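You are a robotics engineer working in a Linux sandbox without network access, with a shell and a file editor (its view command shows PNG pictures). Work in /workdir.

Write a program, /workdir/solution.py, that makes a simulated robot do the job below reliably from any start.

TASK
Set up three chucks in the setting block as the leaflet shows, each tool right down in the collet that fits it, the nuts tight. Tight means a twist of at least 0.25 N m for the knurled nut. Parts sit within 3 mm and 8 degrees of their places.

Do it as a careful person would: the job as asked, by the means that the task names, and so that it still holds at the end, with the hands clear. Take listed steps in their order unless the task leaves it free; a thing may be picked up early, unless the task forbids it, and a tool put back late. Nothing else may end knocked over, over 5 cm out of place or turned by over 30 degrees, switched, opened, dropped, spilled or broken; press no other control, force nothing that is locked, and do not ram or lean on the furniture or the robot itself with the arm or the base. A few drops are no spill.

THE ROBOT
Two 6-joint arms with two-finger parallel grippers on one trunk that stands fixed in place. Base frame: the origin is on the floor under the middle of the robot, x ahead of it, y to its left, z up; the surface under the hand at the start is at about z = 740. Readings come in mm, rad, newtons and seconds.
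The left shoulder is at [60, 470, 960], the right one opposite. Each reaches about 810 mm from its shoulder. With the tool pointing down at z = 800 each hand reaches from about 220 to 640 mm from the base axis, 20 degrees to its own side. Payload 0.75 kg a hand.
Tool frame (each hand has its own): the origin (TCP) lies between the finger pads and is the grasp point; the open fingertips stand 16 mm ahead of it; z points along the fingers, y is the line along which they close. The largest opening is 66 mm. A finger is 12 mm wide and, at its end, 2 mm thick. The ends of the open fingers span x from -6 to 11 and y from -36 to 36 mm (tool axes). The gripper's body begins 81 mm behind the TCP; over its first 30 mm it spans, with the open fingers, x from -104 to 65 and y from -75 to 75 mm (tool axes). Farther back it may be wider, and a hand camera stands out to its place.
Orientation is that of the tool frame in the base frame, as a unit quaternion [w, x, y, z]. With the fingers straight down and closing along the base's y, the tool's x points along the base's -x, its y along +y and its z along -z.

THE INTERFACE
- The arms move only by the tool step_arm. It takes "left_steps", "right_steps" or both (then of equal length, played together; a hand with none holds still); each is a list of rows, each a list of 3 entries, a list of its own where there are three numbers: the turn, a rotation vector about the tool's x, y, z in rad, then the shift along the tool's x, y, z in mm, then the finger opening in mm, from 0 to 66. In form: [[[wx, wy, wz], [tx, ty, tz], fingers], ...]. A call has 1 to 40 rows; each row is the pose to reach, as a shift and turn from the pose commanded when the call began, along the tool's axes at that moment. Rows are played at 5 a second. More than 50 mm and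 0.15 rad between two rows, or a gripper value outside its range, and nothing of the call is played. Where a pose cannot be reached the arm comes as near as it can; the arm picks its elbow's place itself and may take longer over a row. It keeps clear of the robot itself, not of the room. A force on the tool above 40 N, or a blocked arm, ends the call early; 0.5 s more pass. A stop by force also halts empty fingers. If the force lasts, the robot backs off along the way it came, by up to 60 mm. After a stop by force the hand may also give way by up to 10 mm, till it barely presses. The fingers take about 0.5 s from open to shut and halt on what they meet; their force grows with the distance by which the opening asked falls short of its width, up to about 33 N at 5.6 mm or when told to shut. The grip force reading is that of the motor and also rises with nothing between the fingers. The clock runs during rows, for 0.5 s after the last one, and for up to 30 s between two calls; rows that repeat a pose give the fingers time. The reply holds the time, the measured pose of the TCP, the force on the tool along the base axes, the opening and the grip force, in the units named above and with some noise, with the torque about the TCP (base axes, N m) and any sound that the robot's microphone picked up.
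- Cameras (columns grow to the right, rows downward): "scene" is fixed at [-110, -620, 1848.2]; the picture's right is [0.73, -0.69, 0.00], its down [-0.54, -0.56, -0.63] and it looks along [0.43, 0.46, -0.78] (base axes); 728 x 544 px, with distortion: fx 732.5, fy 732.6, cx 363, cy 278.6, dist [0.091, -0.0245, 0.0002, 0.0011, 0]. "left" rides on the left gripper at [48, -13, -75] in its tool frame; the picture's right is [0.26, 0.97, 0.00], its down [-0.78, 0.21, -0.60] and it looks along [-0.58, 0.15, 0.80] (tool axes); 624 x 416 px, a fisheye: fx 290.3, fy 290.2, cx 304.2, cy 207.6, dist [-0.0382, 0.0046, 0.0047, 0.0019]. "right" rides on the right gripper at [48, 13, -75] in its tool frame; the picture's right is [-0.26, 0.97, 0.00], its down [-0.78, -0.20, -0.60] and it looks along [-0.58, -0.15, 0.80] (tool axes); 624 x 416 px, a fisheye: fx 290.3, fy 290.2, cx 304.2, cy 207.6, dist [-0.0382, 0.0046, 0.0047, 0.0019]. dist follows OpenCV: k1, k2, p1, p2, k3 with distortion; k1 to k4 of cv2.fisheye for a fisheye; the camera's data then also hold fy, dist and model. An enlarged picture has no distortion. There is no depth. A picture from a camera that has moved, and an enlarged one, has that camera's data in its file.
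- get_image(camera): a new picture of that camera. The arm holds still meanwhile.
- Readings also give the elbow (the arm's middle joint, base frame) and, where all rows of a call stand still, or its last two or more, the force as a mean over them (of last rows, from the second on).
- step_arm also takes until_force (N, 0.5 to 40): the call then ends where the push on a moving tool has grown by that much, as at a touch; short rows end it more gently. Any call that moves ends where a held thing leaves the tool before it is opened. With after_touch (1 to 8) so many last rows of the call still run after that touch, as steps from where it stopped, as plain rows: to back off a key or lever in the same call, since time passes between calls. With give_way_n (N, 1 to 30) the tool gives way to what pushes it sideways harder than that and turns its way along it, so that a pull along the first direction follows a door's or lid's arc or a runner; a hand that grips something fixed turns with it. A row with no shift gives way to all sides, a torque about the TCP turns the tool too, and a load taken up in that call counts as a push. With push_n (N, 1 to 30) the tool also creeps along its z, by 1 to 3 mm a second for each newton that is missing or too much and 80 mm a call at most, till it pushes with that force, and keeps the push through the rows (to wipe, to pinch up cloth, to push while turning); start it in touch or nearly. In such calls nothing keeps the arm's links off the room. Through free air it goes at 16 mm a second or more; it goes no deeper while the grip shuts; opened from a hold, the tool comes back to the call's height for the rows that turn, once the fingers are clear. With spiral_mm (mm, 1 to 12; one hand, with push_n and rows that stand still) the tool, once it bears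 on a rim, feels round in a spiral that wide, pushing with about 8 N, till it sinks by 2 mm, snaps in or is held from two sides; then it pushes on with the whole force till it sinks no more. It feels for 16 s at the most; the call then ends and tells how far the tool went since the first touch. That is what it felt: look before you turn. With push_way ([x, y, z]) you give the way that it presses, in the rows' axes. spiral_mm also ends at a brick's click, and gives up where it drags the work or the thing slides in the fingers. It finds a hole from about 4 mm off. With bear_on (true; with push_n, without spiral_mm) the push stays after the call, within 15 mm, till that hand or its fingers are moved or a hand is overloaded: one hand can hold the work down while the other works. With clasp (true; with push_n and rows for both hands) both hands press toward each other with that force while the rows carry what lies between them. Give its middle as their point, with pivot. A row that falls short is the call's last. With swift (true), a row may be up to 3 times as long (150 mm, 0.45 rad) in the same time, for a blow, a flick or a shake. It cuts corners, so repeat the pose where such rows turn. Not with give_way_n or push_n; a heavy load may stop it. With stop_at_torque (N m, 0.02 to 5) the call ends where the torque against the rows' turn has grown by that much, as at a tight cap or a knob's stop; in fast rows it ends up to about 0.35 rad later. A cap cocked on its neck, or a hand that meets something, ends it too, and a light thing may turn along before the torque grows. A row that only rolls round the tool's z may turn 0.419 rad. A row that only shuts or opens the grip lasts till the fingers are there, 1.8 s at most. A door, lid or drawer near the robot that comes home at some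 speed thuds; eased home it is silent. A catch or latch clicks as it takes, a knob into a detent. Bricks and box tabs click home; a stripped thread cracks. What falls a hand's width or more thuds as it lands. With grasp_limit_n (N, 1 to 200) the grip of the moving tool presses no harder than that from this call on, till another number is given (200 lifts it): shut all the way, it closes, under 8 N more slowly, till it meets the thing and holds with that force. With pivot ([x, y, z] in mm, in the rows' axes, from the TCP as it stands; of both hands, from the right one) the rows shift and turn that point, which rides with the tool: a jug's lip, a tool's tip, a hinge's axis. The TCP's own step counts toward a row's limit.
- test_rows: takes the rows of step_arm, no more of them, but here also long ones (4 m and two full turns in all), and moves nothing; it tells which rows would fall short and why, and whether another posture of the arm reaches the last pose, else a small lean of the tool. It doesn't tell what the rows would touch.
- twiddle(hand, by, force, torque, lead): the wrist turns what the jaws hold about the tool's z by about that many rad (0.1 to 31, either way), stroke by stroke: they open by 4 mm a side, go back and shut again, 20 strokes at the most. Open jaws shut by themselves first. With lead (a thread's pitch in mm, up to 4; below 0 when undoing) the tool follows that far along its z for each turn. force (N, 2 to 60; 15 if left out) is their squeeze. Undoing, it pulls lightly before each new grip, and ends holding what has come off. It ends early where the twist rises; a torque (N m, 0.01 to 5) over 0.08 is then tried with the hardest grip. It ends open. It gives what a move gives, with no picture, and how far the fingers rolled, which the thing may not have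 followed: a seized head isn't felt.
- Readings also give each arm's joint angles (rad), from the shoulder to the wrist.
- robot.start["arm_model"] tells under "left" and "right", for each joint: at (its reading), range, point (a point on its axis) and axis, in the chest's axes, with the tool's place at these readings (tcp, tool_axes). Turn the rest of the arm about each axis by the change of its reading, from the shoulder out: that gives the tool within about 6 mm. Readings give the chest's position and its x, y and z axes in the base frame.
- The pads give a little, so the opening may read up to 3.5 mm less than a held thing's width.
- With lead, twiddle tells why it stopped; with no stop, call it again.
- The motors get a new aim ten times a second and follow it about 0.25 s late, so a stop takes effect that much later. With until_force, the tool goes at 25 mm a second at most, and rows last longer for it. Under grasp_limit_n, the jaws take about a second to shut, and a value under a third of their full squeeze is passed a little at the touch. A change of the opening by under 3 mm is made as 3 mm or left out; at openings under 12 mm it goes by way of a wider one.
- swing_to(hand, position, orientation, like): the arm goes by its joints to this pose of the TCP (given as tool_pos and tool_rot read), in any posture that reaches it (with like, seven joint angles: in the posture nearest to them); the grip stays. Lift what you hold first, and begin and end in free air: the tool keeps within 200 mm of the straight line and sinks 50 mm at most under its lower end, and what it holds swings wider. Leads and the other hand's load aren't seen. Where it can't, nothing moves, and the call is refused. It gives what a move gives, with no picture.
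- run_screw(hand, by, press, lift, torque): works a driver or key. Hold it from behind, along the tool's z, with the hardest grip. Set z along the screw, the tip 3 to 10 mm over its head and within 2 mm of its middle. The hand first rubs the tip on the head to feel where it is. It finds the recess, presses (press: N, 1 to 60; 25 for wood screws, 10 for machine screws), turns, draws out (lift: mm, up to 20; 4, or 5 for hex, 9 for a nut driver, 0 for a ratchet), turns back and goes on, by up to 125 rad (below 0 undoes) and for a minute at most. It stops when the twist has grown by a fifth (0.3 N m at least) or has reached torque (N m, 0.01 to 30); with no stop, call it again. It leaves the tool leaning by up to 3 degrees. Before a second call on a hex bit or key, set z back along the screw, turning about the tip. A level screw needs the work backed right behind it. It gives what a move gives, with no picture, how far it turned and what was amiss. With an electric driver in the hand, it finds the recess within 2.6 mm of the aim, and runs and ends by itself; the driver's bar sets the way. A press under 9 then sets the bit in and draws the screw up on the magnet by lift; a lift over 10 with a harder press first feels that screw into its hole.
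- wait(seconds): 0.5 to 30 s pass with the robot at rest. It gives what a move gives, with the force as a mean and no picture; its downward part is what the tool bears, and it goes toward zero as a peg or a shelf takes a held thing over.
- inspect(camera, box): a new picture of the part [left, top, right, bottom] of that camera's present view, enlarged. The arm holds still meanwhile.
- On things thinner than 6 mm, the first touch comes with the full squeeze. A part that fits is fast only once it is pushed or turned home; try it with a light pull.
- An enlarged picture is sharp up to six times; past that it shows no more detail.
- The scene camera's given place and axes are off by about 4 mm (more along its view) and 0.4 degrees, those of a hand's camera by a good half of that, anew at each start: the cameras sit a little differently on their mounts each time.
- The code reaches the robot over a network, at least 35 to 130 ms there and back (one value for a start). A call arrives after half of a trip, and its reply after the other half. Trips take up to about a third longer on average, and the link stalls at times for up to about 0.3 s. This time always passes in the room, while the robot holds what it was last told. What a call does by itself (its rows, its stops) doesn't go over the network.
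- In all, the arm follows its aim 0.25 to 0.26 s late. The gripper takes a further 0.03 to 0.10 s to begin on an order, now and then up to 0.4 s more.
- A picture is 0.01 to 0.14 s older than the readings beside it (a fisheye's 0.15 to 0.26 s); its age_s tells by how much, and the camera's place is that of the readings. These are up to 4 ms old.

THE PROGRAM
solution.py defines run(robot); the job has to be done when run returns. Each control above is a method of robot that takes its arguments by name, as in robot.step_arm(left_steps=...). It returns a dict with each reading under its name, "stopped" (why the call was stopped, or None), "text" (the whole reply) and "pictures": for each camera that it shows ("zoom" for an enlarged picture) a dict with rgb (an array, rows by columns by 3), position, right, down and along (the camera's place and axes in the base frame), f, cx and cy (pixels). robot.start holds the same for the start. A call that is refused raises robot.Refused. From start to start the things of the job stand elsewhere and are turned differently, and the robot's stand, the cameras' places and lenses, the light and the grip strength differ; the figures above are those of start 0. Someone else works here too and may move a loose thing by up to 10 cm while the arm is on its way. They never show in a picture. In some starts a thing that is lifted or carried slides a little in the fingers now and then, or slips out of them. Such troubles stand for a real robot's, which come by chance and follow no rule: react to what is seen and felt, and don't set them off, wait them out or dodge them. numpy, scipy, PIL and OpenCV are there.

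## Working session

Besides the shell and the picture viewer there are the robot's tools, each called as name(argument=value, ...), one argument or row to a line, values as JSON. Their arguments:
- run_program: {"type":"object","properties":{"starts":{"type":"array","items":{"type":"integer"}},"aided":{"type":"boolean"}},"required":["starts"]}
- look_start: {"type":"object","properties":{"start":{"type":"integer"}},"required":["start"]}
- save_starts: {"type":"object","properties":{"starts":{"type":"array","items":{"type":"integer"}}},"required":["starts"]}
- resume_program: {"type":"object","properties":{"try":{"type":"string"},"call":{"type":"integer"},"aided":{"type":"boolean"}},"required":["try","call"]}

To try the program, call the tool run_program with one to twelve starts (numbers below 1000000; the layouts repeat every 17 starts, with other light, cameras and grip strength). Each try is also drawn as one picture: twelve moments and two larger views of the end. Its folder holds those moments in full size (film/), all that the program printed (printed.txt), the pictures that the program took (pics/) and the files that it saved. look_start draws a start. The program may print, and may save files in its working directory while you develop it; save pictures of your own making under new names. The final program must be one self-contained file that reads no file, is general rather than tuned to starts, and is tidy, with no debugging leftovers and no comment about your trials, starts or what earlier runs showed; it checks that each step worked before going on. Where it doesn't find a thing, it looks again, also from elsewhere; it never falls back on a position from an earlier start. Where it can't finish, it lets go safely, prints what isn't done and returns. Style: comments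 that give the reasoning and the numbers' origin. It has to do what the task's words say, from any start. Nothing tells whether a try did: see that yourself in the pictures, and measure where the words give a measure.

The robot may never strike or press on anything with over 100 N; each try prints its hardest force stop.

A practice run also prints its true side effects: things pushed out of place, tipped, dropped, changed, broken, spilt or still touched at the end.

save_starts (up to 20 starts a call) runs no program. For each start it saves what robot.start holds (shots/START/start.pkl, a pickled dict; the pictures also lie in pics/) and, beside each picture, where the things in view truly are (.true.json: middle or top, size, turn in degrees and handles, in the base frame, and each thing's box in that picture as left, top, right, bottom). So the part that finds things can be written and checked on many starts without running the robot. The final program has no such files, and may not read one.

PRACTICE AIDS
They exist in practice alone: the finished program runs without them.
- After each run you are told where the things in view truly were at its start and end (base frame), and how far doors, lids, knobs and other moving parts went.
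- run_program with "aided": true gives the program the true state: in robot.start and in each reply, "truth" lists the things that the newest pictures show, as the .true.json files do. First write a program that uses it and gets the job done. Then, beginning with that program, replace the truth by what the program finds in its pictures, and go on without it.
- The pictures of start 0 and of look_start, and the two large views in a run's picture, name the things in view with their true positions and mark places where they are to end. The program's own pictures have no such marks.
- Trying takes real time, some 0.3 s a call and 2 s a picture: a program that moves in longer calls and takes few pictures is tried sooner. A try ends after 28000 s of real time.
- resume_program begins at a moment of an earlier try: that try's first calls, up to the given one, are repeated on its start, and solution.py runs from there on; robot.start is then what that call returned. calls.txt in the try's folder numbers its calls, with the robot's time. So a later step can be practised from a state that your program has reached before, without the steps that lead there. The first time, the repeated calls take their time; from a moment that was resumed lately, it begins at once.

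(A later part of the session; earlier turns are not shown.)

```bash
cd /workdir && cat src/a_base.py src/b_shapes.py
```

```text
"""Set up three collet chucks in the setting block, as the leaflet shows.

The order is the leaflet's: the bodies into the sockets T1 to T3, the collets
(small, medium, large), the tools (edge finder, reamer, test bar), then the
nuts over the tools, screwed tight.

Lengths are in mm, angles in rad, poses are 4 x 4 matrices in the base frame.
"""
import cv2
import numpy as np
from scipy.spatial.transform import Rotation

DEG = np.pi / 180
TABLE = 740.0
UP = np.array([0.0, 0.0, 1.0])


class Trouble(Exception):
    """A step did not work; the message says which."""


# ------------------------------------------------------------------ geometry

def length(v):
    return np.linalg.norm(v, axis=-1)


def unit(v):
    return v / (length(v)[..., None] + 1e-12)


def wrapped(angle, period=2 * np.pi):
    return (angle + period / 2) % period - period / 2


def spin(axis, angle):
    """Rotation matrices about x, y or z (axis 0, 1, 2), for any array of angles."""
    angle = np.asarray(angle, float)
    i, j = (axis + 1) % 3, (axis + 2) % 3
    R = np.zeros(angle.shape + (3, 3))
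    R[..., axis, axis] = 1
    R[..., i, i] = R[..., j, j] = np.cos(angle)
    R[..., j, i] = np.sin(angle)
    R[..., i, j] = -np.sin(angle)
    return R


def turn(vector):
    return cv2.Rodrigues(np.array(vector, float))[0]


def turn_of(R):
    return Rotation.from_matrix(R).as_rotvec()


def frame(R=np.eye(3), p=(0, 0, 0)):
    R, p = np.asarray(R, float), np.asarray(p, float)
    T = np.zeros(np.broadcast_shapes(R.shape[:-2], p.shape[:-1]) + (4, 4))
    T[..., :3, :3], T[..., :3, 3], T[..., 3, 3] = R, p, 1
    return T


def inverse(T):
    back = np.swapaxes(T[..., :3, :3], -1, -2)
    return frame(back, -(back @ T[..., :3, 3:])[..., 0])


def apply(T, points):
    return np.asarray(points, float) @ T[:3, :3].T + T[:3, 3]


def shifted(T, by):
    return frame(T[..., :3, :3], T[..., :3, 3] + by)


def motion(x, about):
    """The rigid motion that turns by x[3:6] about a point and shifts by x[:3]."""
    R = turn(x[3:6])
    return frame(R, about + x[:3] - R @ about)


def standing(x, y, z=TABLE, yaw=0.0):
    return frame(spin(2, yaw), (x, y, z))


def yaw_of(T):
    return np.arctan2(T[1, 0], T[0, 0])


def lean_of(T):
    return np.arccos(np.clip(T[2, 2], -1, 1))


def hand_axes(heading, tilt):
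    """Fingers raised by tilt from straight down toward heading; they close level."""
    return spin(2, heading) @ spin(1, -np.asarray(tilt)) @ np.diag([-1.0, 1.0, -1.0])


# -------------------------------------------------------------------- shapes
# Sizes were read off enlarged pictures of the parts. An edge is handled as a
# short run of 5 points; shapes give the edges that an eye would see of them.

def straight_edges(a, b, step):
    a, b = np.array(a, float), np.array(b, float)
    n = max(1, int(round(length(b - a) / step)))
    return (a + (np.arange(5 * n)[:, None] + 0.5) / (5 * n) * (b - a)).reshape(n, 5, 3)


def round_edges(radius, z, n, first=0.0, last=2 * np.pi):
    a = first + (last - first) * (np.arange(5 * n) + 0.5) / (5 * n)
    return np.stack([radius * np.cos(a), radius * np.sin(a), z + 0 * a], -1).reshape(n, 5, 3)


def flatted_edges(radius, flat, z):
    """The outline of a round shank with two flats across x."""
    a = np.arccos(flat / radius)
    half = 0.9 * radius * np.sin(a)
    side = np.concatenate([straight_edges((flat, -half, z), (flat, half, z), half / 2),
                           round_edges(radius, z, 8, a + 0.04, np.pi - a - 0.04)])
    return np.concatenate([side, side * [-1, -1, 1]])


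def box_distance(P, low, high):
    d = np.maximum(np.array(low) - P, P - np.array(high))
    return length(np.maximum(d, 0)) + np.minimum(d.max(-1), 0)


class Lathe:
    """A turned part: its foot is at z = 0 and its axis is z.

    profile: the closed section (radius, z). rings: (radius, z) of edges that show.
    flanks: (radius, z, radius, z) of cones whose outlines show.
    domes: (radius, z of the centre, own radius) of rounded upper shoulders.
    """

    GRAIN = 4

    def __init__(self, name, weight, profile, rings, flanks, domes=()):
        self.name, self.weight = name, weight
        self.rings, self.flanks, self.domes = rings, flanks, domes
        self.profile = np.array(profile, float)
        self.radius, self.height = self.profile.max(0)
        size = (int((self.height + 8) * self.GRAIN), int((self.radius + 4) * self.GRAIN))
        solid = np.zeros(size, np.uint8)
        corners = np.round((self.profile + [0, 4]) * self.GRAIN * 16).astype(np.int32)
        cv2.fillPoly(solid, [corners], 1, shift=4)
        self.field = (cv2.distanceTransform(1 - solid, cv2.DIST_L2, 5)
                      - cv2.distanceTransform(solid, cv2.DIST_L2, 5)) / self.GRAIN
        self.points = np.concatenate([
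            round_edges(r, z, 3).reshape(-1, 3)
            for r0, z0, r1, z1 in flanks
            for r, z in np.linspace((r0, z0), (r1, z1), 2 + int(abs(z1 - z0) / 8))])

    def distance(self, P):
        row, column = (P[..., 2] + 4) * self.GRAIN, np.hypot(P[..., 0], P[..., 1]) * self.GRAIN
        i = np.clip(row, 0, self.field.shape[0] - 1)
        j = np.minimum(column, self.field.shape[1] - 1)
        beyond = np.hypot(row - i, column - j) / self.GRAIN
        return self.field[np.rint(i).astype(int), np.rint(j).astype(int)] + beyond

    def edges(self, eye):
        found = [round_edges(r, z, int(10 + r * 0.7)) for r, z in self.rings]
        away, bearing = np.hypot(eye[0], eye[1]), np.arctan2(eye[1], eye[0])
        for r0, z0, r1, z1 in self.flanks:
            cosine = (r0 + (r1 - r0) / (z1 - z0) * (eye[2] - z0)) / (away + 1e-9)
            if abs(cosine) < 0.97:
                for a in bearing + np.arccos(cosine) * np.array([-1, 1]):
                    c, s = np.cos(a), np.sin(a)
                    found.append(straight_edges((r0 * c, r0 * s, z0), (r1 * c, r1 * s, z1), 4))
        for r, z, size in self.domes:
            core = round_edges(r, z, int(14 + r))
            outward = unit(core * [1, 1, 0])
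            slope = np.arctan(((core - eye) * outward).sum(-1) / (eye[2] - z + 1e-9))[..., None]
            found.append((core + size * (np.cos(slope) * outward + np.sin(slope) * UP))[slope[:, 2, 0] > -0.1])
        return np.concatenate(found)


class Body(Lathe):
    """The chuck body: a turned part whose shank has two flats."""

    SHANK, FLAT, SHANK_LENGTH = 12.5, 10.4, 32.0

    def __init__(self):
        super().__init__(
            "chuck body", 2.9,
            [(0, 0), (11.7, 0), (12.5, 0.8), (12.5, 32), (21, 32), (21, 40), (19, 42), (21, 44),
             (21, 52), (19, 52), (19, 66), (16, 66), (12, 38), (0, 38)],
            [(20.8, 32.3), (21, 40), (21, 44), (20.8, 51.7), (18.7, 65.6), (16, 65.5)],
            [(21, 33, 21, 39), (21, 45, 21, 51), (19, 53, 19, 65)])
        shank = [flatted_edges(self.SHANK, self.FLAT, z)[:, 2] for z in (0, 8, 16, 24)]
        self.points = np.concatenate([self.points] + shank)

    def distance(self, P):
        cut = np.minimum(np.abs(P[..., 0]) - self.FLAT, self.SHANK_LENGTH - P[..., 2])
        return np.maximum(super().distance(P), cut)

    def edges(self, eye):
        foot = flatted_edges(self.SHANK, self.FLAT, 0.6)
        rim = round_edges(self.SHANK, 0, 36).reshape(-1, 3)
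        rim[:, 0] = rim[:, 0].clip(-self.FLAT, self.FLAT)
        sight = rim[:, :2] - eye[:2]
        across = (sight[:, 0] * eye[1] - sight[:, 1] * eye[0]) / length(sight)
        outline = [straight_edges(rim[k] + 2 * UP, rim[k] + 30 * UP, 4)
                   for k in (across.argmin(), across.argmax())]
        return np.concatenate([super().edges(eye), foot] + outline)


class Slab:
    """A block with its foot at z = 0, its long side along y and a row of round holes."""

    weight = 0.0

    def __init__(self, name, width, span, height, holes=()):
        self.name, self.height, self.holes = name, height, holes
        self.half = np.array([width, span]) / 2
        self.radius = length(self.half)

    def distance(self, P):
        return box_distance(P, np.r_[-self.half, 0], np.r_[self.half, self.height])

    def outline(self, z):
        corners = np.c_[self.half * [[-1, -1], [1, -1], [1, 1], [-1, 1]], [z] * 4]
        return np.concatenate([straight_edges(a + (b - a) * 0.02, b - (b - a) * 0.02, length(b - a) ** 0.6 / 2)
                               for a, b in zip(corners, np.roll(corners, -1, 0))])

    def edges(self, eye):
        return np.concatenate([self.outline(self.height)]
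                              + [round_edges(r, self.height, 14) + [0, y, 0] for y, r in self.holes])


class SettingBlock(Slab):
    """The bolted block: three flatted sockets, T1 at +y, on a flange."""

    SOCKETS = (75.0, 0.0, -75.0)
    RADIUS, FLAT, CHAMFER = 12.7, 10.6, 0.5

    def __init__(self):
        super().__init__("setting block", 56, 216, 40)

    def distance(self, P):
        y = P[..., 1] - np.clip(np.rint(P[..., 1] / 75), -1, 1) * 75
        socket = np.minimum(self.RADIUS - np.hypot(P[..., 0], y), self.FLAT - np.abs(P[..., 0]))
        # The flange is 8 thick; its bolts' heads stand 5 more above it.
        return np.minimum(np.maximum(super().distance(P), socket),
                          np.maximum(box_distance(P, (-46, -112, 0), (46, 112, 13)), socket))

    def edges(self, eye):
        found = [self.outline(self.height)]
        for y in self.SOCKETS:
            inner = flatted_edges(self.RADIUS, self.FLAT, self.height - self.CHAMFER) + [0, y, 0]
            outer = flatted_edges(self.RADIUS + self.CHAMFER, self.FLAT + self.CHAMFER, self.height) + [0, y, 0]
            # Where the chamfer faces the eye, the dark of the hole begins at its inner edge.
            normal = np.cross(outer[:, 2] - inner[:, 2], inner[:, -1] - inner[:, 0])
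            faces = (normal * (eye - inner[:, 2])).sum(1) > 0
            found.append(np.where(faces[:, None, None], inner, outer))
        return np.concatenate(found)


def collet(name, bore):
    return Lathe(name, 1.1,
                 [(bore, 0), (11.5, 0), (15.3, 26), (14, 27), (16, 29.5), (16, 34), (12.5, 34),
                  (12.5, 38.5), (11, 40), (bore + 1, 40), (bore, 39)],
                 [(11.5, 0.4), (15.3, 26), (16, 29.5), (15.8, 33.5), (bore + 0.3, 39.2)],
                 [(11.7, 1, 15.2, 25), (16, 30, 16, 33)], [(10.5, 38, 2)])


BODY = Body()
COLLETS = [collet("small collet", 5), collet("medium collet", 6.5), collet("large collet", 8)]
TOOLS = [
    Lathe("edge finder", 0.5,
          [(0, 0), (4.2, 0), (5, 0.8), (5, 57), (6.5, 58), (6.5, 78), (3, 78), (3, 88), (0, 88)],
          [(4.9, 0.6), (6.5, 62.2), (6.5, 72.2), (6.4, 77.8), (2.9, 87.8)],
          [(5, 2, 5, 56), (6.5, 59, 6.5, 77), (3, 79, 3, 87)]),
    Lathe("reamer", 0.9,
          [(0, 0), (5.7, 0), (6.5, 0.8), (6.5, 56), (7, 57), (7, 96), (0, 96)],
          [(6.4, 0.6), (6, 95.8)], [(6.5, 2, 6.5, 55), (6.7, 58, 6.7, 95)]),
    Lathe("test bar", 1.5,
          [(0, 0), (7.2, 0), (8, 0.8), (8, 57), (10, 58), (10, 82), (8, 84), (0, 84)],
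          [(7.9, 0.6)], [(8, 2, 8, 56), (10, 59, 10, 81)], [(8, 81.8, 2)])]
NUT = Lathe("knurled nut", 1.4,
            [(19.3, 0), (25, 0), (25, 18), (24, 18), (23.5, 21), (21, 23.5), (14.5, 24), (14.2, 20), (19.3, 18)],
            [(24.6, 0.3), (14.4, 23.7)], [(24.8, 1, 24.8, 17)], [(19.4, 19.2, 4.6)])
BLOCK = SettingBlock()
TOOL_BLOCK = Slab("tool block", 48, 160, 34)
CHUCK_BLOCK = Slab("chuck block", 60, 200, 30, [(-66, 13.5), (0, 13.5), (66, 13.5)])


class Thing:
    """A shape at a pose. In a hand, in_hand is its pose in the tool frame."""

    def __init__(self, shape, pose):
        self.shape, self.pose = shape, pose
        self.in_hand = None

    @property
    def middle(self):
        return apply(self.pose, (0, 0, self.shape.height / 2))

    def distance(self, P):
        return self.shape.distance((P - self.pose[:3, 3]) @ self.pose[:3, :3])


class Gripper:
    """The hand's shape at an opening, in the tool frame (measured on pictures of it)."""

    # A finger along z: its span in x, and its thickness outward from the pad.
    FINGER_Z = [-72, -62, -47, -32, 0, 16]
    FINGER = [[-22, -25, -28, -22, -8, -3], [22, 27, 33, 23, 13, 9], [25, 25, 25, 24, 9, 2.5]]
    # Rails, motor, wrist, a second camera's case, the hand camera with its stalk.
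    BOXES = [((-22, -75, -100), (22, 75, -72)), ((-25, -22, -135), (25, 22, -100)),
             ((-32, -32, -235), (32, 32, -135)), ((-110, -25, -140), (-22, 25, -95)),
             ((22, -24, -95), (67, 24, -69))]
    height, radius = 0.0, 250.0

    def __init__(self, opening):
        self.opening = opening

    def distance(self, P):
        """Roughly, and of the fingers alone: enough to tell what they hide."""
        low, high, thick = (np.interp(P[..., 2], self.FINGER_Z, v) for v in self.FINGER)
        out = np.abs(P[..., 1]) - self.opening / 2
        return np.maximum.reduce([low - P[..., 0], P[..., 0] - high, -out, out - thick, P[..., 2] - 16]) - 1.2

    def finger_points(self):
        found = []
        for z in np.r_[16:-10:-4.0, -12:-73:-7.5]:
            low, high, thick = (np.interp(z, self.FINGER_Z, v) for v in self.FINGER)
            for x in np.linspace(low, high, 3 + int((high - low) / 12)):
                found += [(x, side * (self.opening / 2 + y), z) for y in (0, thick) for side in (-1, 1)]
        return np.array(found)

    @classmethod
    def case_points(cls):
        found = []
        for low, high in cls.BOXES:
            axes = [np.linspace(a, b, 2 + int((b - a) / 14)) for a, b in zip(low, high)]
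            grid = np.stack(np.meshgrid(*axes), -1).reshape(-1, 3)
            found.append(grid[box_distance(grid, low, high) > -0.1])
        return np.concatenate(found)
```

```bash
cd /workdir && cat src/c_arm.py
```

```text
# ----------------------------------------------------------------------- arm

# Link lengths and shoulders, worked out from robot.start["arm_model"].
UPPER_ARM, FOREARM, HAND = 305.85, 300.0, 199.8
UPPER_ARM_BEND = np.arctan2(300, 59.55)
SHOULDER = {"left": np.array([60.0, 470.0, 960.0]), "right": np.array([60.0, -470.0, 960.0])}
# The left arm counts some joints the other way round; the third reading is a dummy.
JOINT_SIGN = {"left": np.array([-1, 1, 1, -1, 1, -1]), "right": np.ones(6)}
FLANGE_TO_TOOL = np.array([[0.0, 0, 1], [0, 1, 0], [-1, 0, 0]])
# The joints' ranges, less room for offsets and sag. The elbow (straight at
# 0.2) and the wrist's pitch (straight at 0) also stay off their singular places.
JOINT_LOW = np.array([-2.9, -1.7, 0.45, -2.9, 0.25, -2.9])
JOINT_HIGH = np.array([2.9, 1.17, 2.95, 2.9, 2.08, 2.9])
WIDE_OPEN = 66.0


def forward(side, q):
    """The tool's pose for joint angles q (any array of them)."""
    q = np.asarray(q, float)
    upper, fore = UPPER_ARM_BEND - q[..., 1], np.pi / 2 - q[..., 1] - q[..., 2]
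    out = UPPER_ARM * np.cos(upper) + FOREARM * np.cos(fore)
    high = UPPER_ARM * np.sin(upper) + FOREARM * np.sin(fore)
    wrist = SHOULDER[side] + np.stack([out * np.cos(q[..., 0]), out * np.sin(q[..., 0]), high], -1)
    R = (spin(2, q[..., 0]) @ spin(1, -fore) @ spin(0, q[..., 3]) @ spin(1, q[..., 4])
         @ spin(0, q[..., 5]) @ FLANGE_TO_TOOL)
    return frame(R, wrist + HAND * R[..., :, 2])


def backward(side, T):
    """Joint angles (elbow up) for tool poses; out of reach, the elbow comes out straight."""
    R = T[..., :3, :3]
    w = T[..., :3, 3] - HAND * R[..., :, 2] - SHOULDER[side]
    d = length(w)
    waist, slope = np.arctan2(w[..., 1], w[..., 0]), np.arcsin(w[..., 2] / d)
    square = UPPER_ARM ** 2 - FOREARM ** 2
    upper = slope + np.arccos(np.clip((d * d + square) / (2 * UPPER_ARM * d), -1, 1))
    fore = slope - np.arccos(np.clip((d * d - square) / (2 * FOREARM * d), -1, 1))
    M = np.swapaxes(spin(2, waist) @ spin(1, -fore), -1, -2) @ R @ FLANGE_TO_TOOL.T
    shoulder = UPPER_ARM_BEND - upper
    return np.stack([waist, shoulder, np.pi / 2 - shoulder - fore,
                     np.arctan2(M[..., 1, 0], -M[..., 2, 0]),
                     np.arccos(np.clip(M[..., 0, 0], -1, 1)),
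                     np.arctan2(M[..., 0, 1], M[..., 0, 2])], -1)


def joint_room(q):
    """How far the tightest joint is inside its working range (below 0: outside)."""
    return np.minimum(q - JOINT_LOW, JOINT_HIGH - q).min(-1)


def difference(A, B):
    """Shift and turn (base axes) that lead from pose B to pose A."""
    return np.r_[A[:3, 3] - B[:3, 3], turn_of(A[:3, :3] @ B[:3, :3].T)]


def jacobian(side, q, point=(0, 0, 0)):
    """How a point given in the tool frame moves and turns with each joint."""
    T = forward(side, q + np.vstack([np.zeros(6), 1e-5 * np.eye(6)])) @ frame(p=point)
    D = T[1:, :3, :3] @ T[0, :3, :3].T
    return np.vstack([(T[1:, :3, 3] - T[0, :3, 3]).T, D[:, 2, 1], D[:, 0, 2], D[:, 1, 0]]) / 1e-5


def stated_camera(data):
    u, _, v = np.linalg.svd(np.array([data["right"], data["down"], data["along"]], float).T)
    return frame(u @ v, data["position"])


class Arm:
    """One arm, steered by its joints.

    The readings differ from the truth by a fixed offset in each joint and by the
    camera's seat (self.error, found by calibrate). The joints also come to rest
    off their aim, by sag and by friction that trails the last movement. That lag
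    is learned from every free move and added to the aim beforehand.
    """

    # Lag of each joint in mrad, per unit of: constant, own weight's lever (m),
    # load's moment (N m), direction. First guesses from the readings at rest.
    LAG = np.array([[0, 0, 0, -5], [0, 30, 9, -10], [0, 30, 12, -8],
                    [0, 0, 10, -3], [0, 0, 10, -3], [0, 0, 0, -4]]) * 1e-3
    LAG_DOUBT = np.array([[1, 0, 0, 2], [5, 15, 6, 4], [5, 20, 8, 4],
                          [2, 10, 10, 2], [2, 10, 10, 2], [2, 0, 0, 2]]) * 1e-3
    LAG_SCATTER = np.array([1.2, 1.6, 3, 3, 3, 3.5]) * 1e-3

    def __init__(self, robot, side):
        self.robot, self.side = robot, side
        self.error = np.zeros(12)
        self.lag = self.LAG.copy()
        self.lag_doubt = np.array([np.diag(d ** 2) for d in self.LAG_DOUBT])
        self.direction = np.zeros(6)
        self.opening = WIDE_OPEN
        self.held = None
        self.take(robot.start)
        self.aim = self.read - self.expected_lag(self.read, self.direction)
        self.seat = inverse(forward(side, self.read)) @ stated_camera(robot.start["pictures"][side])

    def take(self, reply):
        """Keep a reply's readings. Pose and joints are each rounded; together they are finer."""
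        side = self.side
        w, x, y, z = reply[side + "_tool_rot"]
        pose = frame(Rotation.from_quat([x, y, z, w]).as_matrix(), reply[side + "_tool_pos"])
        joints = np.array(reply[side + "_joint angles"])[[0, 1, 3, 4, 5, 6]] * JOINT_SIGN[side]
        self.read = self.joints_at(pose, joints, turn_doubt=6e-4, joint_doubt=6e-4)
        self.gap = reply[side + "_finger_gap"]
        self.force = np.array(reply[side + "_wrist_force"])
        self.torque = np.array(reply[side + "_ft_torque"])
        self.reply = reply

    def joints_at(self, pose, guess, turn_doubt, joint_doubt):
        weight = 1 / np.repeat([0.06, turn_doubt], 3)
        J = jacobian(self.side, guess) * weight[:, None]
        miss = difference(pose, forward(self.side, guess)) * weight
        return guess + np.linalg.solve(J.T @ J + np.eye(6) / joint_doubt ** 2, J.T @ miss)

    @property
    def joints(self):
        return self.read + self.error[:6]

    @property
    def pose(self):
        return forward(self.side, self.joints)

    def camera(self, read, error=None):
        error = self.error if error is None else error
        return forward(self.side, read + error[:6]) @ self.seat @ motion(error[6:], np.zeros(3))

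    def lag_terms(self, q, direction):
        weight = self.held.shape.weight if self.held else 0.0
        lever = -jacobian(self.side, q, (0, 0, -HAND))[2] / 1000
        load = -jacobian(self.side, q)[2] / 1000
        lever[3:] = load[3:]
        return np.stack([np.ones(6), lever, weight * load, direction], 1)

    def expected_lag(self, q, direction):
        return (self.lag * self.lag_terms(q, direction)).sum(1)

    def learn_lag(self, moved):
        terms = self.lag_terms(self.read, self.direction)
        for j in np.flatnonzero(moved):
            P, h = self.lag_doubt[j], terms[j]
            spread = h @ P @ h + self.LAG_SCATTER[j] ** 2
            surprise = self.read[j] - self.aim[j] - self.lag[j] @ h
            if surprise ** 2 < 16 * spread:
                self.lag[j] += P @ h / spread * surprise
                P -= np.outer(P @ h, P @ h) / spread
                P[0, 0] += 0.4e-3 ** 2

    def play(self, aims, opening=None, **options):
        """Send joint aims as rows; returns why the robot stopped, or None."""
        if opening is not None:
            self.opening = float(np.clip(opening, 0, WIDE_OPEN))
        aims = self.within_row_limits(aims)
        for first in range(0, len(aims), 40):
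            part = aims[first:first + 40]
            steps = inverse(forward(self.side, self.aim)) @ forward(self.side, part)
            rows = [[turn_of(T[:3, :3]).tolist(), T[:3, 3].tolist(), self.opening] for T in steps]
            self.take(self.robot.step_arm(**{self.side + "_steps": rows}, **options))
            if self.reply["stopped"]:
                self.direction = np.zeros(6)
                self.aim = self.read - self.expected_lag(self.read, self.direction)
                return self.reply["stopped"]
            self.aim = part[-1]
        return None

    def within_row_limits(self, aims):
        rows, last = [], self.aim
        for aim in aims:
            step = difference(forward(self.side, aim), forward(self.side, last))
            n = 1 + int(max(length(step[:3]) / 45, length(step[3:]) / 0.135))
            rows += [last + (aim - last) * (k + 1) / n for k in range(n)]
            last = aim
        return np.array(rows)

    def follow(self, path, opening=None, free=True, rest=1, **options):
        """Go through true joint angles, one a row, and rest for some rows at the last."""
        aims, last, travel = [], self.joints, np.zeros(6)
        for q in path:
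            # A joint counts as reversed once it has to go back by 1.5 mrad.
            moves = np.abs(q - last) > 1.5e-3
            way = np.where(moves, np.sign(q - last), self.direction)
            travel = np.where(way == self.direction, travel, 0) + np.where(moves, np.abs(q - last), 0)
            self.direction, last = way, np.where(moves, q, last)
            aims.append(q - self.error[:6] - self.expected_lag(q, way))
        stopped = self.play(aims + aims[-1:] * rest, opening, **options)
        if free and not stopped:
            self.learn_lag(travel > 8e-3)
        return stopped

    def swing(self, q):
        """Go to true joint angles by swing_to, which also makes the aim known again."""
        self.direction = np.sign(q - self.joints)
        aim = q - self.error[:6] - self.expected_lag(q, self.direction)
        T = forward(self.side, aim)
        x, y, z, w = Rotation.from_matrix(T[:3, :3]).as_quat()
        like = np.insert(aim * JOINT_SIGN[self.side], 2, 0.0)
        self.take(self.robot.swing_to(hand=self.side, position=T[:3, 3].tolist(),
                                      orientation=[w, x, y, z], like=like.tolist()))
        self.aim = aim

    def grip(self, opening, rows=3, **options):
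        return self.play([self.aim] * rows, opening, **options)

    def line(self, goal, start=None, step=4.0):
        """Joint angles along a straight line of the tool."""
        start = self.pose if start is None else start
        way = difference(goal, start)
        n = 1 + int(max(length(way[:3]) / step, length(way[3:]) / (step / 250)))
        poses = [motion(way * (k + 1) / n, start[:3, 3]) @ start for k in range(n)]
        return backward(self.side, np.array(poses))

    def glide(self, path, speed=150.0, **options):
        """Follow a path of joint angles at a speed (mm/s), easing in and out."""
        path = np.vstack([self.joints, path])
        T = forward(self.side, path)
        # A joint's turn counts like a shift at the hand's length.
        steps = np.maximum(length(np.diff(T[:, :3, 3], axis=0)),
                           np.abs(np.diff(path, axis=0)).max(1) * HAND) + 1e-9
        along = np.r_[0, np.cumsum(steps)]
        n = 2 + int(along[-1] / (speed / 5))
        rates = np.minimum(np.minimum(np.arange(n) + 1, np.arange(n)[::-1] + 0.4), 2.5)
        marks = np.cumsum(rates) / rates.sum() * along[-1]
        return self.follow(np.stack([np.interp(marks, along, q) for q in path.T], 1), **options)
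```

```bash
cd /workdir && cat src/d_sight.py
```

```text
# --------------------------------------------------------------------- sight

class Picture:
    """A picture with its lens and the best estimate of where it was taken from."""

    def __init__(self, data, pose, hidden_by=()):
        self.rgb, self.pose, self.hidden_by = data["rgb"], pose, list(hidden_by)
        self.focal = np.array([data["f"], data.get("fy", data["f"])])
        self.centre = np.array([data["cx"], data["cy"]])
        self.fisheye, self.dist = data.get("model") == "fisheye", data.get("dist")
        self.size = np.array(self.rgb.shape[1::-1])
        # The root evens out the contrast between the black and the bright parts.
        self.soft = cv2.GaussianBlur(np.sqrt(self.rgb.astype(np.float32) / 255 + 0.02), (0, 0), 0.7)

    @property
    def eye(self):
        return self.pose[:3, 3]

    def project(self, P):
        q = (np.asarray(P, float) - self.eye) @ self.pose[:3, :3]
        if self.fisheye:
            r = length(q[..., :2]) + 1e-12
            a = np.arctan2(r, q[..., 2])
            xy = q[..., :2] * (a * np.polyval(np.r_[self.dist[::-1], 1], a * a) / r)[..., None]
        else:
            xy = q[..., :2] / np.maximum(q[..., 2:], 1e-3)
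            if self.dist is not None:
                k1, k2, p1, p2, k3 = self.dist
                xy = xy.clip(-1.5, 1.5)
                x, y = xy[..., 0], xy[..., 1]
                r2 = x * x + y * y
                xy = xy * (1 + r2 * (k1 + r2 * (k2 + r2 * k3)))[..., None] + np.stack(
                    [2 * p1 * x * y + p2 * (r2 + 2 * x * x), p1 * (r2 + 2 * y * y) + 2 * p2 * x * y], -1)
        return xy * self.focal + self.centre

    def slopes(self, P):
        """Pixels per mm of a point's shift along x, y and z: (..., 3, 2)."""
        return (self.project(P[..., None, :] + 0.01 * np.eye(3)) - self.project(P)[..., None, :]) / 0.01

    def scale(self, P):
        return float(np.linalg.svd(self.slopes(np.asarray(P, float)))[1].mean())

    def shows(self, pixels, margin=4):
        inside = ((pixels > margin) & (pixels < self.size - 1 - margin)).all(-1)
        # A fisheye's picture is black beyond its circle.
        return inside & (length(pixels - self.centre) < 1.03 * self.focal[0]) if self.fisheye else inside

    def sample(self, image, pixels):
        flat = np.asarray(pixels, np.float32).reshape(-1, 2)
        padded = np.resize(flat, (-(-len(flat) // 512) * 512, 2)).reshape(-1, 512, 2)
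        values = cv2.remap(image, padded, None, cv2.INTER_LINEAR, borderMode=cv2.BORDER_REPLICATE)
        return values.reshape(-1, *image.shape[2:])[:len(flat)].reshape(pixels.shape[:-1] + image.shape[2:])

    def unhidden(self, P, things):
        """Which points have a free line of sight past the things."""
        sight = unit(self.eye - P)
        free = np.ones(len(P), bool)
        for thing in list(things) + self.hidden_by:
            reach = np.hypot(thing.shape.radius, thing.shape.height / 2) + 1
            nearest = ((thing.middle - P) * sight).sum(1)
            near = free & (nearest > -reach) & (length(P + nearest[:, None] * sight - thing.middle) < reach)
            if near.any():
                first = np.maximum(nearest[near] - reach, 1.0)
                last = np.minimum(nearest[near] + reach, length(self.eye - P[near]))
                t = first[:, None] + (last - first)[:, None] * np.linspace(0, 1, 40) ** 1.3
                free[near] = thing.distance(P[near, None] + t[..., None] * sight[near, None]).min(1) > -0.45
        return free

    def edges_of(self, things, others=()):
        """The things' edges that this picture should show, in the base frame."""
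        E = np.concatenate([apply(t.pose, t.shape.edges(apply(inverse(t.pose), self.eye))) for t in things])
        E = E[self.shows(self.project(E[:, 2]))]
        return E[self.unhidden(E[:, 2], list(things) + list(others))]

    def match(self, E, reach):
        """Seek each edge across its run, up to reach pixels: its normal, offset and strength."""
        pixels = self.project(E)
        along = unit(pixels[:, -1] - pixels[:, 0])
        normal = np.stack([-along[:, 1], along[:, 0]], 1)
        step = max(0.5, reach / 16)
        k = max(1, int(round(1 / step)))
        offsets = step * np.arange(-int(reach / step) - k - 1, int(reach / step) + k + 2)
        profile = self.sample(self.soft, pixels[:, :, None] + offsets[:, None] * normal[:, None, None]).mean(1)
        rise, offsets = length(profile[:, 2 * k:] - profile[:, :-2 * k]), offsets[k:-k]
        peaks = np.zeros_like(rise)
        peaks[:, 1:-1] = rise[:, 1:-1] * ((rise[:, 1:-1] >= rise[:, 2:]) & (rise[:, 1:-1] > rise[:, :-2]))
        # The root keeps a glint from outbidding the edge that lies where it should.
        best = np.argmax(np.sqrt(peaks) * np.exp(-(offsets / reach) ** 2), 1).clip(1, len(offsets) - 2)
        before, top, after = (rise[np.arange(len(E)), best + i] for i in (-1, 0, 1))
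        offset = offsets[best] + step * np.clip((after - before) / (2 * (2 * top - before - after) + 1e-9), -0.5, 0.5)
        return normal, offset, peaks[np.arange(len(E)), best]


class Fit:
    """The rigid motion that lays the edges of some things onto pictures.

    doubt: a 6 x n matrix whose columns are the shifts and turns (about the point
    pivot) that are thought possible, one standard deviation each.
    reaches: how far edges are sought in each round, in mm.
    """

    EDGE = 0.025      # the least rise over two pixels that counts as an edge; grain stays below it

    def __init__(self, pictures, things, doubt, reaches, others=(), pivot=None, start=None):
        self.things, self.doubt = things, doubt
        self.pivot = things[0].middle if pivot is None else pivot
        self.u = np.zeros(doubt.shape[1]) if start is None else np.array(start, float)
        self.seen = self.good = 0
        self.edges, self.information = [], np.zeros((6, 6))
        for reach in reaches:
            if not self.improve(pictures, others, reach):
                break

    @property
    def move(self):
        return motion(self.doubt @ self.u, self.pivot)

    @property
    def share(self):
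        """The share of the edges in view that were found where they belong."""
        return self.good / max(self.seen, 12)

    @property
    def poses(self):
        return [self.move @ thing.pose for thing in self.things]

    def improve(self, pictures, others, reach):
        moved = [Thing(thing.shape, pose) for thing, pose in zip(self.things, self.poses)]
        pivot = apply(self.move, self.pivot)
        rows, self.edges = [], []
        for picture in pictures:
            E = picture.edges_of(moved, others)
            self.edges.append(E)
            if len(E):
                scale = picture.scale(E[:, 2].mean(0))
                pixels = max(reach * scale, 2.0)
                normal, offset, rise = picture.match(E, pixels)
                per_mm = (picture.slopes(E[:, 2]) * normal[:, None]).sum(-1)
                # An edge is good to about half a pixel, or to the 0.15 mm of the shapes.
                rows.append(np.c_[per_mm, np.cross(E[:, 2] - pivot, per_mm), offset, rise,
                                  np.tile([pixels, np.hypot(0.5, 0.15 * scale)], (len(E), 1))])
        if not rows:
            self.seen = self.good = 0
            return False
        rows = np.concatenate(rows)
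        J, (offset, rise, pixels, noise) = rows[:, :6], rows[:, 6:].T
        A, change = J @ self.doubt, np.zeros(len(self.u))
        for share in (0.5, 0.35, 0.25, 0.2):
            width = np.maximum(share * pixels, noise)
            weight = np.minimum(rise / (2 * self.EDGE), 1) ** 2 / (1 + ((offset - A @ change) / width) ** 2) ** 2
            weight /= 4 * width ** 2
            self.covariance = np.linalg.inv((A.T * weight) @ A + np.eye(len(self.u)))
            change = self.covariance @ ((A.T * weight) @ offset - self.u)
        self.u = self.u + change
        self.information = (J.T * weight) @ J
        self.found = (np.abs(offset - A @ change) < 2 * noise) & (rise > self.EDGE)
        self.seen, self.good = len(rows), int(self.found.sum())
        return True


def doubts(x=0, y=0, z=0, roll=0, pitch=0, yaw=0, axes=np.eye(3)):
    """Standard deviations along and about some axes, as a Fit takes them."""
    sizes = np.array([x, y, z, roll, pitch, yaw], float)
    return (np.kron(np.eye(2), axes) * sizes)[:, sizes > 0]


class Grain:
    """The lie of a picture's edges, blurred, to score a shape at many places at once."""

    def __init__(self, picture, blur):
        self.picture = picture
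        dx, dy = (cv2.Sobel(picture.soft, cv2.CV_32F, *d, scale=1 / 8) for d in ((1, 0), (0, 1)))
        xx, yy, xy = (dx * dx).sum(2), (dy * dy).sum(2), (dx * dy).sum(2)
        # Doubled angles, so that clutter scores zero; every clear edge counts alike.
        lie = np.stack([xx - yy, 2 * xy], -1) / (xx + yy + Fit.EDGE ** 2)[..., None]
        self.lie = cv2.GaussianBlur(lie, (0, 0), max(blur, 0.5))

    def score(self, E, shifts):
        """The mean agreement of the edges E with the picture, for each shift (mm)."""
        picture = self.picture
        pixels = picture.project(E)
        along = unit(pixels[:, -1] - pixels[:, 0])
        wanted = -np.stack([along[:, 0] ** 2 - along[:, 1] ** 2, 2 * along[:, 0] * along[:, 1]], 1)
        at = pixels[:, 2, None].astype(np.float32) + shifts.astype(np.float32) @ picture.slopes(E[:, 2]).astype(np.float32)
        return np.einsum("gsi,gi->s", picture.sample(self.lie, at), wanted.astype(np.float32)) / len(E)


def grid(half, step, axes=np.eye(3)[:2]):
    """Shifts that fill a square, or a cube if three axes are given."""
    marks = np.arange(-half + step / 2, half, step)
    return np.stack(np.meshgrid(*[marks] * len(axes)), -1).reshape(-1, len(axes)) @ np.array(axes)


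def seek(picture, things, moves, shifts, blur, others=()):
    """Score the things after each of the moves and then each of the shifts; best first."""
    grain = Grain(picture, blur * picture.scale(things[0].middle))
    E = picture.edges_of(things, others)
    found = []
    for move in moves if len(E) else ():
        scores = grain.score(apply(move, E), shifts)
        found.append((scores.max(), frame(p=shifts[scores.argmax()]) @ move))
    return [move for _, move in sorted(found, key=lambda f: -f[0])]


def best_fit(pictures, things, moves, doubt, reaches, others=()):
    """Fit from each of several first guesses and keep the one that finds most edges."""
    fits = [Fit(pictures, [Thing(t.shape, move @ t.pose) for t in things], doubt, reaches, others)
            for move in list(moves) or [np.eye(4)]]
    return max(fits, key=lambda fit: fit.good)


class Camera:
    """Takes pictures, whole or enlarged round given points. arm is None for the scene camera."""

    def __init__(self, robot, arm=None):
        self.robot, self.arm = robot, arm
        self.name = arm.side if arm else "scene"
        data = robot.start["pictures"][self.name]
        self.view = Picture(data, stated_camera(data))

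    def aimed(self):
        """The camera's present view, for projecting into."""
        if self.arm:
            self.view.pose = self.arm.camera(self.arm.read)
        return self.view

    def take(self, around=None, margin=0.0):
        if around is None:
            return self.develop(self.robot.get_image(camera=self.name)["pictures"][self.name])
        view = self.aimed()
        pixels = view.project(around)
        margin *= view.scale(np.mean(around, 0))
        low, high = pixels.min(0) - margin, pixels.max(0) + margin
        # Past six times an enlargement shows no more.
        half = np.minimum(max((high - low).max(), view.size[0] / 6), view.size - 2) / 2
        middle = np.clip((low + high) / 2, half, view.size - 1 - half)
        return self.enlarge(np.r_[middle - half, middle + half])

    def enlarge(self, box):
        reply = self.robot.inspect(camera=self.name, box=[int(round(v)) for v in box])
        return self.develop(reply["pictures"]["zoom"])

    def develop(self, data):
        arm = self.arm
        if not arm:
            return Picture(data, self.view.pose)
        # The camera's stated place tells where the joints have crept to meanwhile.
        tool = stated_camera(data) @ inverse(arm.seat)
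        arm.read = arm.joints_at(tool, arm.read, turn_doubt=1e-4, joint_doubt=3e-3)
        picture = Picture(data, arm.camera(arm.read), [Thing(Gripper(arm.gap), arm.pose)])
        picture.read = arm.read
        return picture

    def mosaic(self, corners, per_mm):
        """One fine picture of a region, pieced together from enlargements."""
        view = self.aimed()
        zoom = np.clip(per_mm / view.scale(corners.mean(0)), 1.5, 6)
        outline = cv2.convexHull(view.project(corners).astype(np.float32))
        low = np.maximum(outline.min((0, 1)), 0)
        high = np.minimum(outline.max((0, 1)), view.size - 1)
        tile = view.size / zoom
        counts = np.ceil((high - low) / (tile - 3)).astype(int)
        tiles = []
        for x in np.linspace(low[0], max(high[0] - tile[0], low[0]), counts[0]):
            for y in np.linspace(low[1], max(high[1] - tile[1], low[1]), counts[1]):
                box = np.minimum([x, y] + tile * [[0, 0], [1, 0], [1, 1], [0, 1]], view.size - 1)
                if cv2.intersectConvexConvex(outline, box.astype(np.float32))[0] > 0.02 * tile.prod():
                    tiles.append(self.enlarge(np.r_[box[0], box[2]]))
        return stitched(tiles, view)


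def stitched(tiles, whole):
    """Paste enlargements together, each brought to the whole picture's exposure."""
    focal = np.mean([t.focal[0] for t in tiles])
    low = np.min([-t.centre / t.focal for t in tiles], 0) * focal
    high = np.max([(t.size - t.centre) / t.focal for t in tiles], 0) * focal
    size = tuple(int(v) for v in high - low)
    canvas = np.zeros(size[::-1] + (3,), np.uint8)
    for t in tiles:
        pixels = (grid(0.5, 0.02, np.eye(2)) + 0.5) * t.size
        sights = apply(t.pose, np.c_[(pixels - t.centre) / t.focal, np.ones(len(pixels))])
        gain = np.median(whole.sample(whole.soft, whole.project(sights)) / t.sample(t.soft, pixels), 0) ** 2
        warp = np.c_[np.diag(focal / t.focal), -t.centre * focal / t.focal - low]
        evened = np.clip(t.rgb[1:-1, 1:-1] * gain, 0, 255).astype(np.uint8)
        warp[:, 2] += warp[:, :2].sum(1)
        cv2.warpAffine(evened, warp, size, canvas, borderMode=cv2.BORDER_TRANSPARENT)
    return Picture({"rgb": canvas, "f": focal, "cx": -low[0], "cy": -low[1]}, whole.pose)
```

```bash
cd /workdir && cat src/e_survey.py; cat dev/build.py dev/hooks.py dev/S.py dev/mos.py dev/x1.py; cat /tmp/t.py
```

```text
# -------------------------------------------------------------------- survey

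# The part of the bench that the arms can work on.
BENCH_LOW, BENCH_HIGH = np.array([210.0, -490.0]), np.array([690.0, 390.0])
BENCH_CORNERS = np.array([(x, y, z) for x in (BENCH_LOW[0], BENCH_HIGH[0])
                          for y in (BENCH_LOW[1], BENCH_HIGH[1]) for z in (TABLE, TABLE + 70)])
# The tool block's three holes: along it, and how high their floors are.
TOOL_HOLES = [frame(p=(0, y, 6)) for y in (-55, 0, 55)]


class Survey:
    """Finds things anywhere on the bench in one picture."""

    CELL = 40.0

    def __init__(self, picture):
        self.picture = picture
        spots = self.spots(12.0)
        spots = spots[picture.shows(picture.project(spots))]
        self.grain = Grain(picture, picture.scale(spots.mean(0)))
        # Most of the bench is bare, so the median is its colour in this light.
        self.bare = np.median(self.colours(spots), 0)

    @staticmethod
    def spots(step):
        x, y = (np.arange(a + step / 2, b, step) for a, b in zip(BENCH_LOW, BENCH_HIGH))
        return np.stack(np.meshgrid(x, y, [TABLE], indexing="ij"), -1)[:, :, 0]

    def colours(self, P):
        return 2 * np.log(self.picture.sample(self.picture.soft, self.picture.project(P)))

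    def tone(self, P):
        """Lightness and warmth (red over blue) at points, as logs against the bare bench."""
        colour = self.colours(P) - self.bare
        return colour.mean(-1), colour[..., 0] - colour[..., 2]

    def looks_right(self, thing):
        """Tell steel, black, wood and the grey block apart; edges alone can mistake them."""
        shape = thing.shape
        if isinstance(shape, Slab):
            top = np.c_[grid(0.4, 0.1, np.eye(2)) * shape.half * 2, np.full(64, shape.height)]
            warmth = np.median(self.tone(apply(thing.pose, top))[1])
            return warmth < -0.2 if shape is BLOCK else warmth > 0.15
        P = apply(thing.pose, shape.points * [0.85, 0.85, 1])
        light, warmth = np.median(self.tone(P), 1)
        if shape in (NUT, TOOLS[2]):
            return light < -0.6
        return warmth > 0.3 if shape is TOOLS[1] else light > -0.75 and warmth < 0.3

    def places(self, group, poses, low, high, step):
        """The best place of a group of things in each cell and pose, best first."""
        picture, shifts, found = self.picture, grid(self.CELL / 2, step), []
        spots = self.spots(self.CELL).reshape(-1, 3)
        wanted = ((spots[:, :2] > np.array(low) - self.CELL / 2) & (spots[:, :2] < np.array(high) + self.CELL / 2))
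        for spot in spots[wanted.all(1) & picture.shows(picture.project(spots))]:
            for pose in poses:
                pose = shifted(pose, spot)
                E = picture.edges_of([Thing(t.shape, pose @ t.pose) for t in group])
                if len(E) >= 15:
                    scores = self.grain.score(E, shifts)
                    found.append((scores.max(), shifted(pose, shifts[scores.argmax()])))
        return [pose for _, pose in sorted(found, key=lambda f: -f[0])]

    def slab(self, shape, yaws, known, riders=()):
        """Find a block by its colour first and then by its edges and those of its riders."""
        spots = self.spots(10.0) + shape.height * UP
        warmth = self.tone(spots)[1]
        likely = self.picture.shows(self.picture.project(spots)) & (warmth < -0.2 if shape is BLOCK else warmth > 0.15)
        group = [Thing(shape, np.eye(4))] + list(riders)
        # A block is narrow: a wide field of its colour is something else.
        likely = likely.astype(np.float32)
        peak = cv2.blur(likely, (5, 5)) - cv2.blur(likely, (25, 25))
        fits = []
        for cell in np.unique((spots[peak > 0.35][:, :2] - BENCH_LOW) // self.CELL, axis=0):
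            middle = BENCH_LOW + (cell + 0.5) * self.CELL
            if all(thing.distance(np.r_[middle, TABLE + 20]) > 0 for thing in known):
                pose = self.places(group, [standing(0, 0, 0, a) for a in yaws], middle, middle, 2.5)[:1]
                fits += [Fit([self.picture], [Thing(t.shape, T @ t.pose) for t in group],
                             doubts(4, 4, yaw=0.04), (4, 2, 1, 1), known) for T in pose]
        for fit in sorted(fits, key=lambda f: -f.good):
            thing = Thing(shape, fit.poses[0])
            if fit.share > 0.5 and self.looks_right(thing):
                return thing
        return None

    def tools_in(self, tool_block):
        """The tools in the block's holes: a red band, a gold flute or black tells which."""
        colour = np.array([self.colours(apply(tool_block.pose @ hole, grid(2, 1, np.eye(3)) + (0, 0, 62))).mean(0)
                           for hole in TOOL_HOLES]) - self.bare
        black = int(colour.max(1).argmin())
        red, gold = sorted(set(range(3)) - {black}, key=lambda k: colour[k, 1] - colour[k, 2])
        return [Thing(shape, tool_block.pose @ TOOL_HOLES[k]) for shape, k in zip(TOOLS, (red, gold, black))]

    def parts(self, shapes, count, known, poses=(np.eye(4),), low=BENCH_LOW, high=BENCH_HIGH):
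        """Up to count new parts of these like shapes, each as the shape that fits it best."""
        found = []
        doubt = doubts(4, 4, yaw=0.1 * (len(poses) > 1))
        for pose in self.places([Thing(shapes[len(shapes) // 2], np.eye(4))], poses, low, high, 2.0)[:30]:
            if has_room(Thing(shapes[0], pose), known):
                fits = [Fit([self.picture], [Thing(s, pose)], doubt, (2, 1, 1), known) for s in shapes]
                fit = max(fits, key=lambda f: f.good)
                thing = Thing(fit.things[0].shape, fit.poses[0])
                if fit.share > 0.55 and self.looks_right(thing):
                    found.append((fit.share, thing))
        chosen = []
        for _, thing in sorted(found, key=lambda f: -f[0]):
            if len(chosen) < count and has_room(thing, chosen):
                chosen.append(thing)
        return chosen


def has_room(thing, others):
    P = apply(thing.pose, np.vstack([thing.shape.points, thing.shape.points * [0.5, 0.5, 1]]))
    return all(other.distance(P).min() > -4 for other in others)


class Clutter:
    """Whatever else stands on the bench: all that isn't bare, and the leaflets behind."""

    STEP = 4.0
    HEIGHT = 38.0         # the neighbouring kits' nearest things are lower than this
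    LEAN = 63 * DEG       # of a leaflet's sheet

    def __init__(self, survey, block, known):
        picture, spots = survey.picture, survey.spots(self.STEP)
        light, warmth = survey.tone(spots)
        hidden = ~picture.unhidden(spots.reshape(-1, 3), known).reshape(light.shape)
        seen = picture.shows(picture.project(spots)) & ~cv2.dilate(np.uint8(hidden), np.ones((7, 7))).astype(bool)
        bare = seen & (np.abs(warmth) < 0.17) & (light > -0.9) & (light < 0.35)
        front = np.flatnonzero(bare.mean(1) > 0.15)[0]
        foreign = cv2.morphologyEx(np.uint8(seen & ~bare), cv2.MORPH_OPEN, np.ones((3, 3)))
        foreign[:front + 4] = 0
        self.gaps = cv2.distanceTransform(1 - foreign, cv2.DIST_L2, 5) * self.STEP
        # The leaflet's foot is where the bare bench ends behind the block.
        x, y = block.pose[:2, 3]
        behind = (spots[:, 0, 0] > x + 100)[:, None] & (np.abs(spots[0, :, 1] - y) < 150)
        covered = np.flatnonzero((foreign * behind).sum(1) > 0.5 * (seen * behind).sum(1) + 5)
        self.foot = spots[covered[0], 0, 0] - self.STEP if len(covered) else BENCH_HIGH[0]

    def distance(self, P):
        cell = np.clip((P[..., :2] - BENCH_LOW) // self.STEP, 0, np.array(self.gaps.shape) - 1).astype(int)
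        beside, above = self.gaps[cell[..., 0], cell[..., 1]] - self.STEP / 2, P[..., 2] - TABLE - self.HEIGHT
        leaflet = (self.foot - P[..., 0]) * np.sin(self.LEAN) + (P[..., 2] - TABLE) * np.cos(self.LEAN)
        return np.minimum(np.maximum(beside, above), leaflet)


import sys,glob
def build(extra=None,out='/workdir/solution.py',dev=True):
    s=''.join(open(f).read() for f in sorted(glob.glob('/workdir/src/*.py')))
    if dev:s+='\n\n'+open('/workdir/dev/hooks.py').read()
    if extra:s+='\n\n'+open(extra).read()
    open(out,'w').write(s.rstrip()+'\n')
if __name__=='__main__':
    a=sys.argv[1:]
    if a and a[0]=='final':build(dev=False)
    else:build(a[0] if a else None)
# ---- dev hooks
import pickle, time
np.set_printoptions(precision=2,suppress=True,linewidth=200)
_OUT=[None]
def say(*a):
    if _OUT[0] is None:_OUT[0]=open('out.txt','w')
    print(*a,file=_OUT[0],flush=True)
import sys,glob,json,pickle,time
sys.path.insert(0,'/workdir/dev')
exec(compile(''.join(open(f).read() for f in sorted(glob.glob('/workdir/src/*.py'))),'src','exec'))
from mont import mont
np.set_printoptions(precision=2,suppress=True,linewidth=200)
def loadpic(path,pose=None):
    c=json.load(open(path.replace('.png','.json')));c['rgb']=cv2.imread(path)[...,::-1].copy()
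    return Picture(c,stated_camera(c) if pose is None else pose)
def draw(pic,E,good=None,s=1,im=None,gamma=.8):
    if im is None:im=cv2.resize((255*(pic.rgb/255.)**gamma).astype(np.uint8),None,fx=s,fy=s,interpolation=cv2.INTER_CUBIC)
    for i,u in enumerate(pic.project(E)):
        if np.abs(u).max()<3000:cv2.polylines(im,[(((u[1:4]+.5)*s-.5)*16).astype(np.int32)],False,(0,255,0) if good is None or good[i] else (255,0,0),1,cv2.LINE_AA,4)
    return im
SHAPES={s.name:s for s in [BODY,NUT,BLOCK,TOOL_BLOCK,CHUCK_BLOCK]+COLLETS+TOOLS}
from S import *
def getmos(d):
    fs=sorted(glob.glob(d+'/pics/*zoom.png'));w=loadpic(d+'/pics/000_scene.png')
    return stitched([loadpic(f) for f in fs],w)
def truths(s):
    T={}
    for f in glob.glob('/workdir/shots/%d/pics/*.true.json'%(s%17)):
        for t in json.load(open(f))['things']:T[(t['name'],tuple(t['centre']))]=t
    return list(T.values())
def run(robot):
    t0=time.time()
    arms={s:Arm(robot,s) for s in('left','right')}
    for s,sg in(('right',-1),('left',1)):
        q=backward(s,frame(hand_axes(-sg*60*DEG,0),(130,sg*230,1080)));arms[s].swing(q)
    cam=Camera(robot)
    corners=np.array([[x,y,z] for x in(210,680) for y in(-480,380) for z in(740,810)],float)
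    r=robot.get_image(camera='scene')
    m=cam.mosaic(corners,1.6)
    cv2.imwrite('mosaic.png',m.rgb[...,::-1])
    pickle.dump(dict(f=m.focal[0],cx=m.centre[0],cy=m.centre[1],pose=m.pose,truth=r.get('truth'),t=(t0,time.time())),open('mosaic.pkl','wb'))
import sys;sys.path.insert(0,'dev')
from mos import *
o=[]
for s in range(17,29):
    p=getmos('runs/013_start%d'%s);T=truths(s);t0=time.time();S=Survey(p)
    b=S.slab(BLOCK,np.arange(-12,13,2)*DEG,[]);K=[b];t1=time.time()
    if not b:print(s,'no block');continue
    tb=S.slab(TOOL_BLOCK,np.arange(0,180,3)*DEG,K,[Thing(TOOLS[1],h) for h in TOOL_HOLES]);t2=time.time()
    if tb:K+=[tb]+S.tools_in(tb)
    cb=S.slab(CHUCK_BLOCK,np.arange(0,180,3)*DEG,K);t3=time.time()
    if cb:K+=[cb]
    for sh in([NUT],[BODY],COLLETS):K+=S.parts(sh,3,K)
    C=Clutter(S,b,K)
    r=[];tn={}
    for k in K:
        P=apply(k.pose,np.c_[grid(0.4, 0.1, np.eye(2)) * k.shape.half * 2, np.full(64, k.shape.height)] if isinstance(k.shape,Slab) else k.shape.points*[.85,.85,1])
        tn[k.shape.name[:1]+k.shape.name.split()[-1][:2]]=np.median(S.tone(P),1)
        c=[t for t in T if t['name']==k.shape.name]
        d=min((k.pose[:2,3]-t['centre'][:2] for t in c),key=length) if c else None
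        r.append(k.shape.name[:1]+k.shape.name.split()[-1][:2]+('%d'%length(d) if c else '?'))
    print(s,len(K),b.pose[:2,3].round(),'%.1f'%(yaw_of(b.pose)/DEG),C.foot,' '.join(r[1:]),'t %.1f %.1f %.1f %.1f'%(t1-t0,t2-t1,t3-t2,time.time()-t3))
    if s%3==0:print('    ',' '.join('%s %.1f,%.2f'%(k,*v) for k,v in tn.items()))
    sp=S.spots(2.);im=p.sample(p.rgb,p.project(sp));im[C.distance(sp+UP*5)<0]//=np.uint8([1,3,3]);o.append(im[::-1,::-1].copy())
mont(o,cols=4)
```

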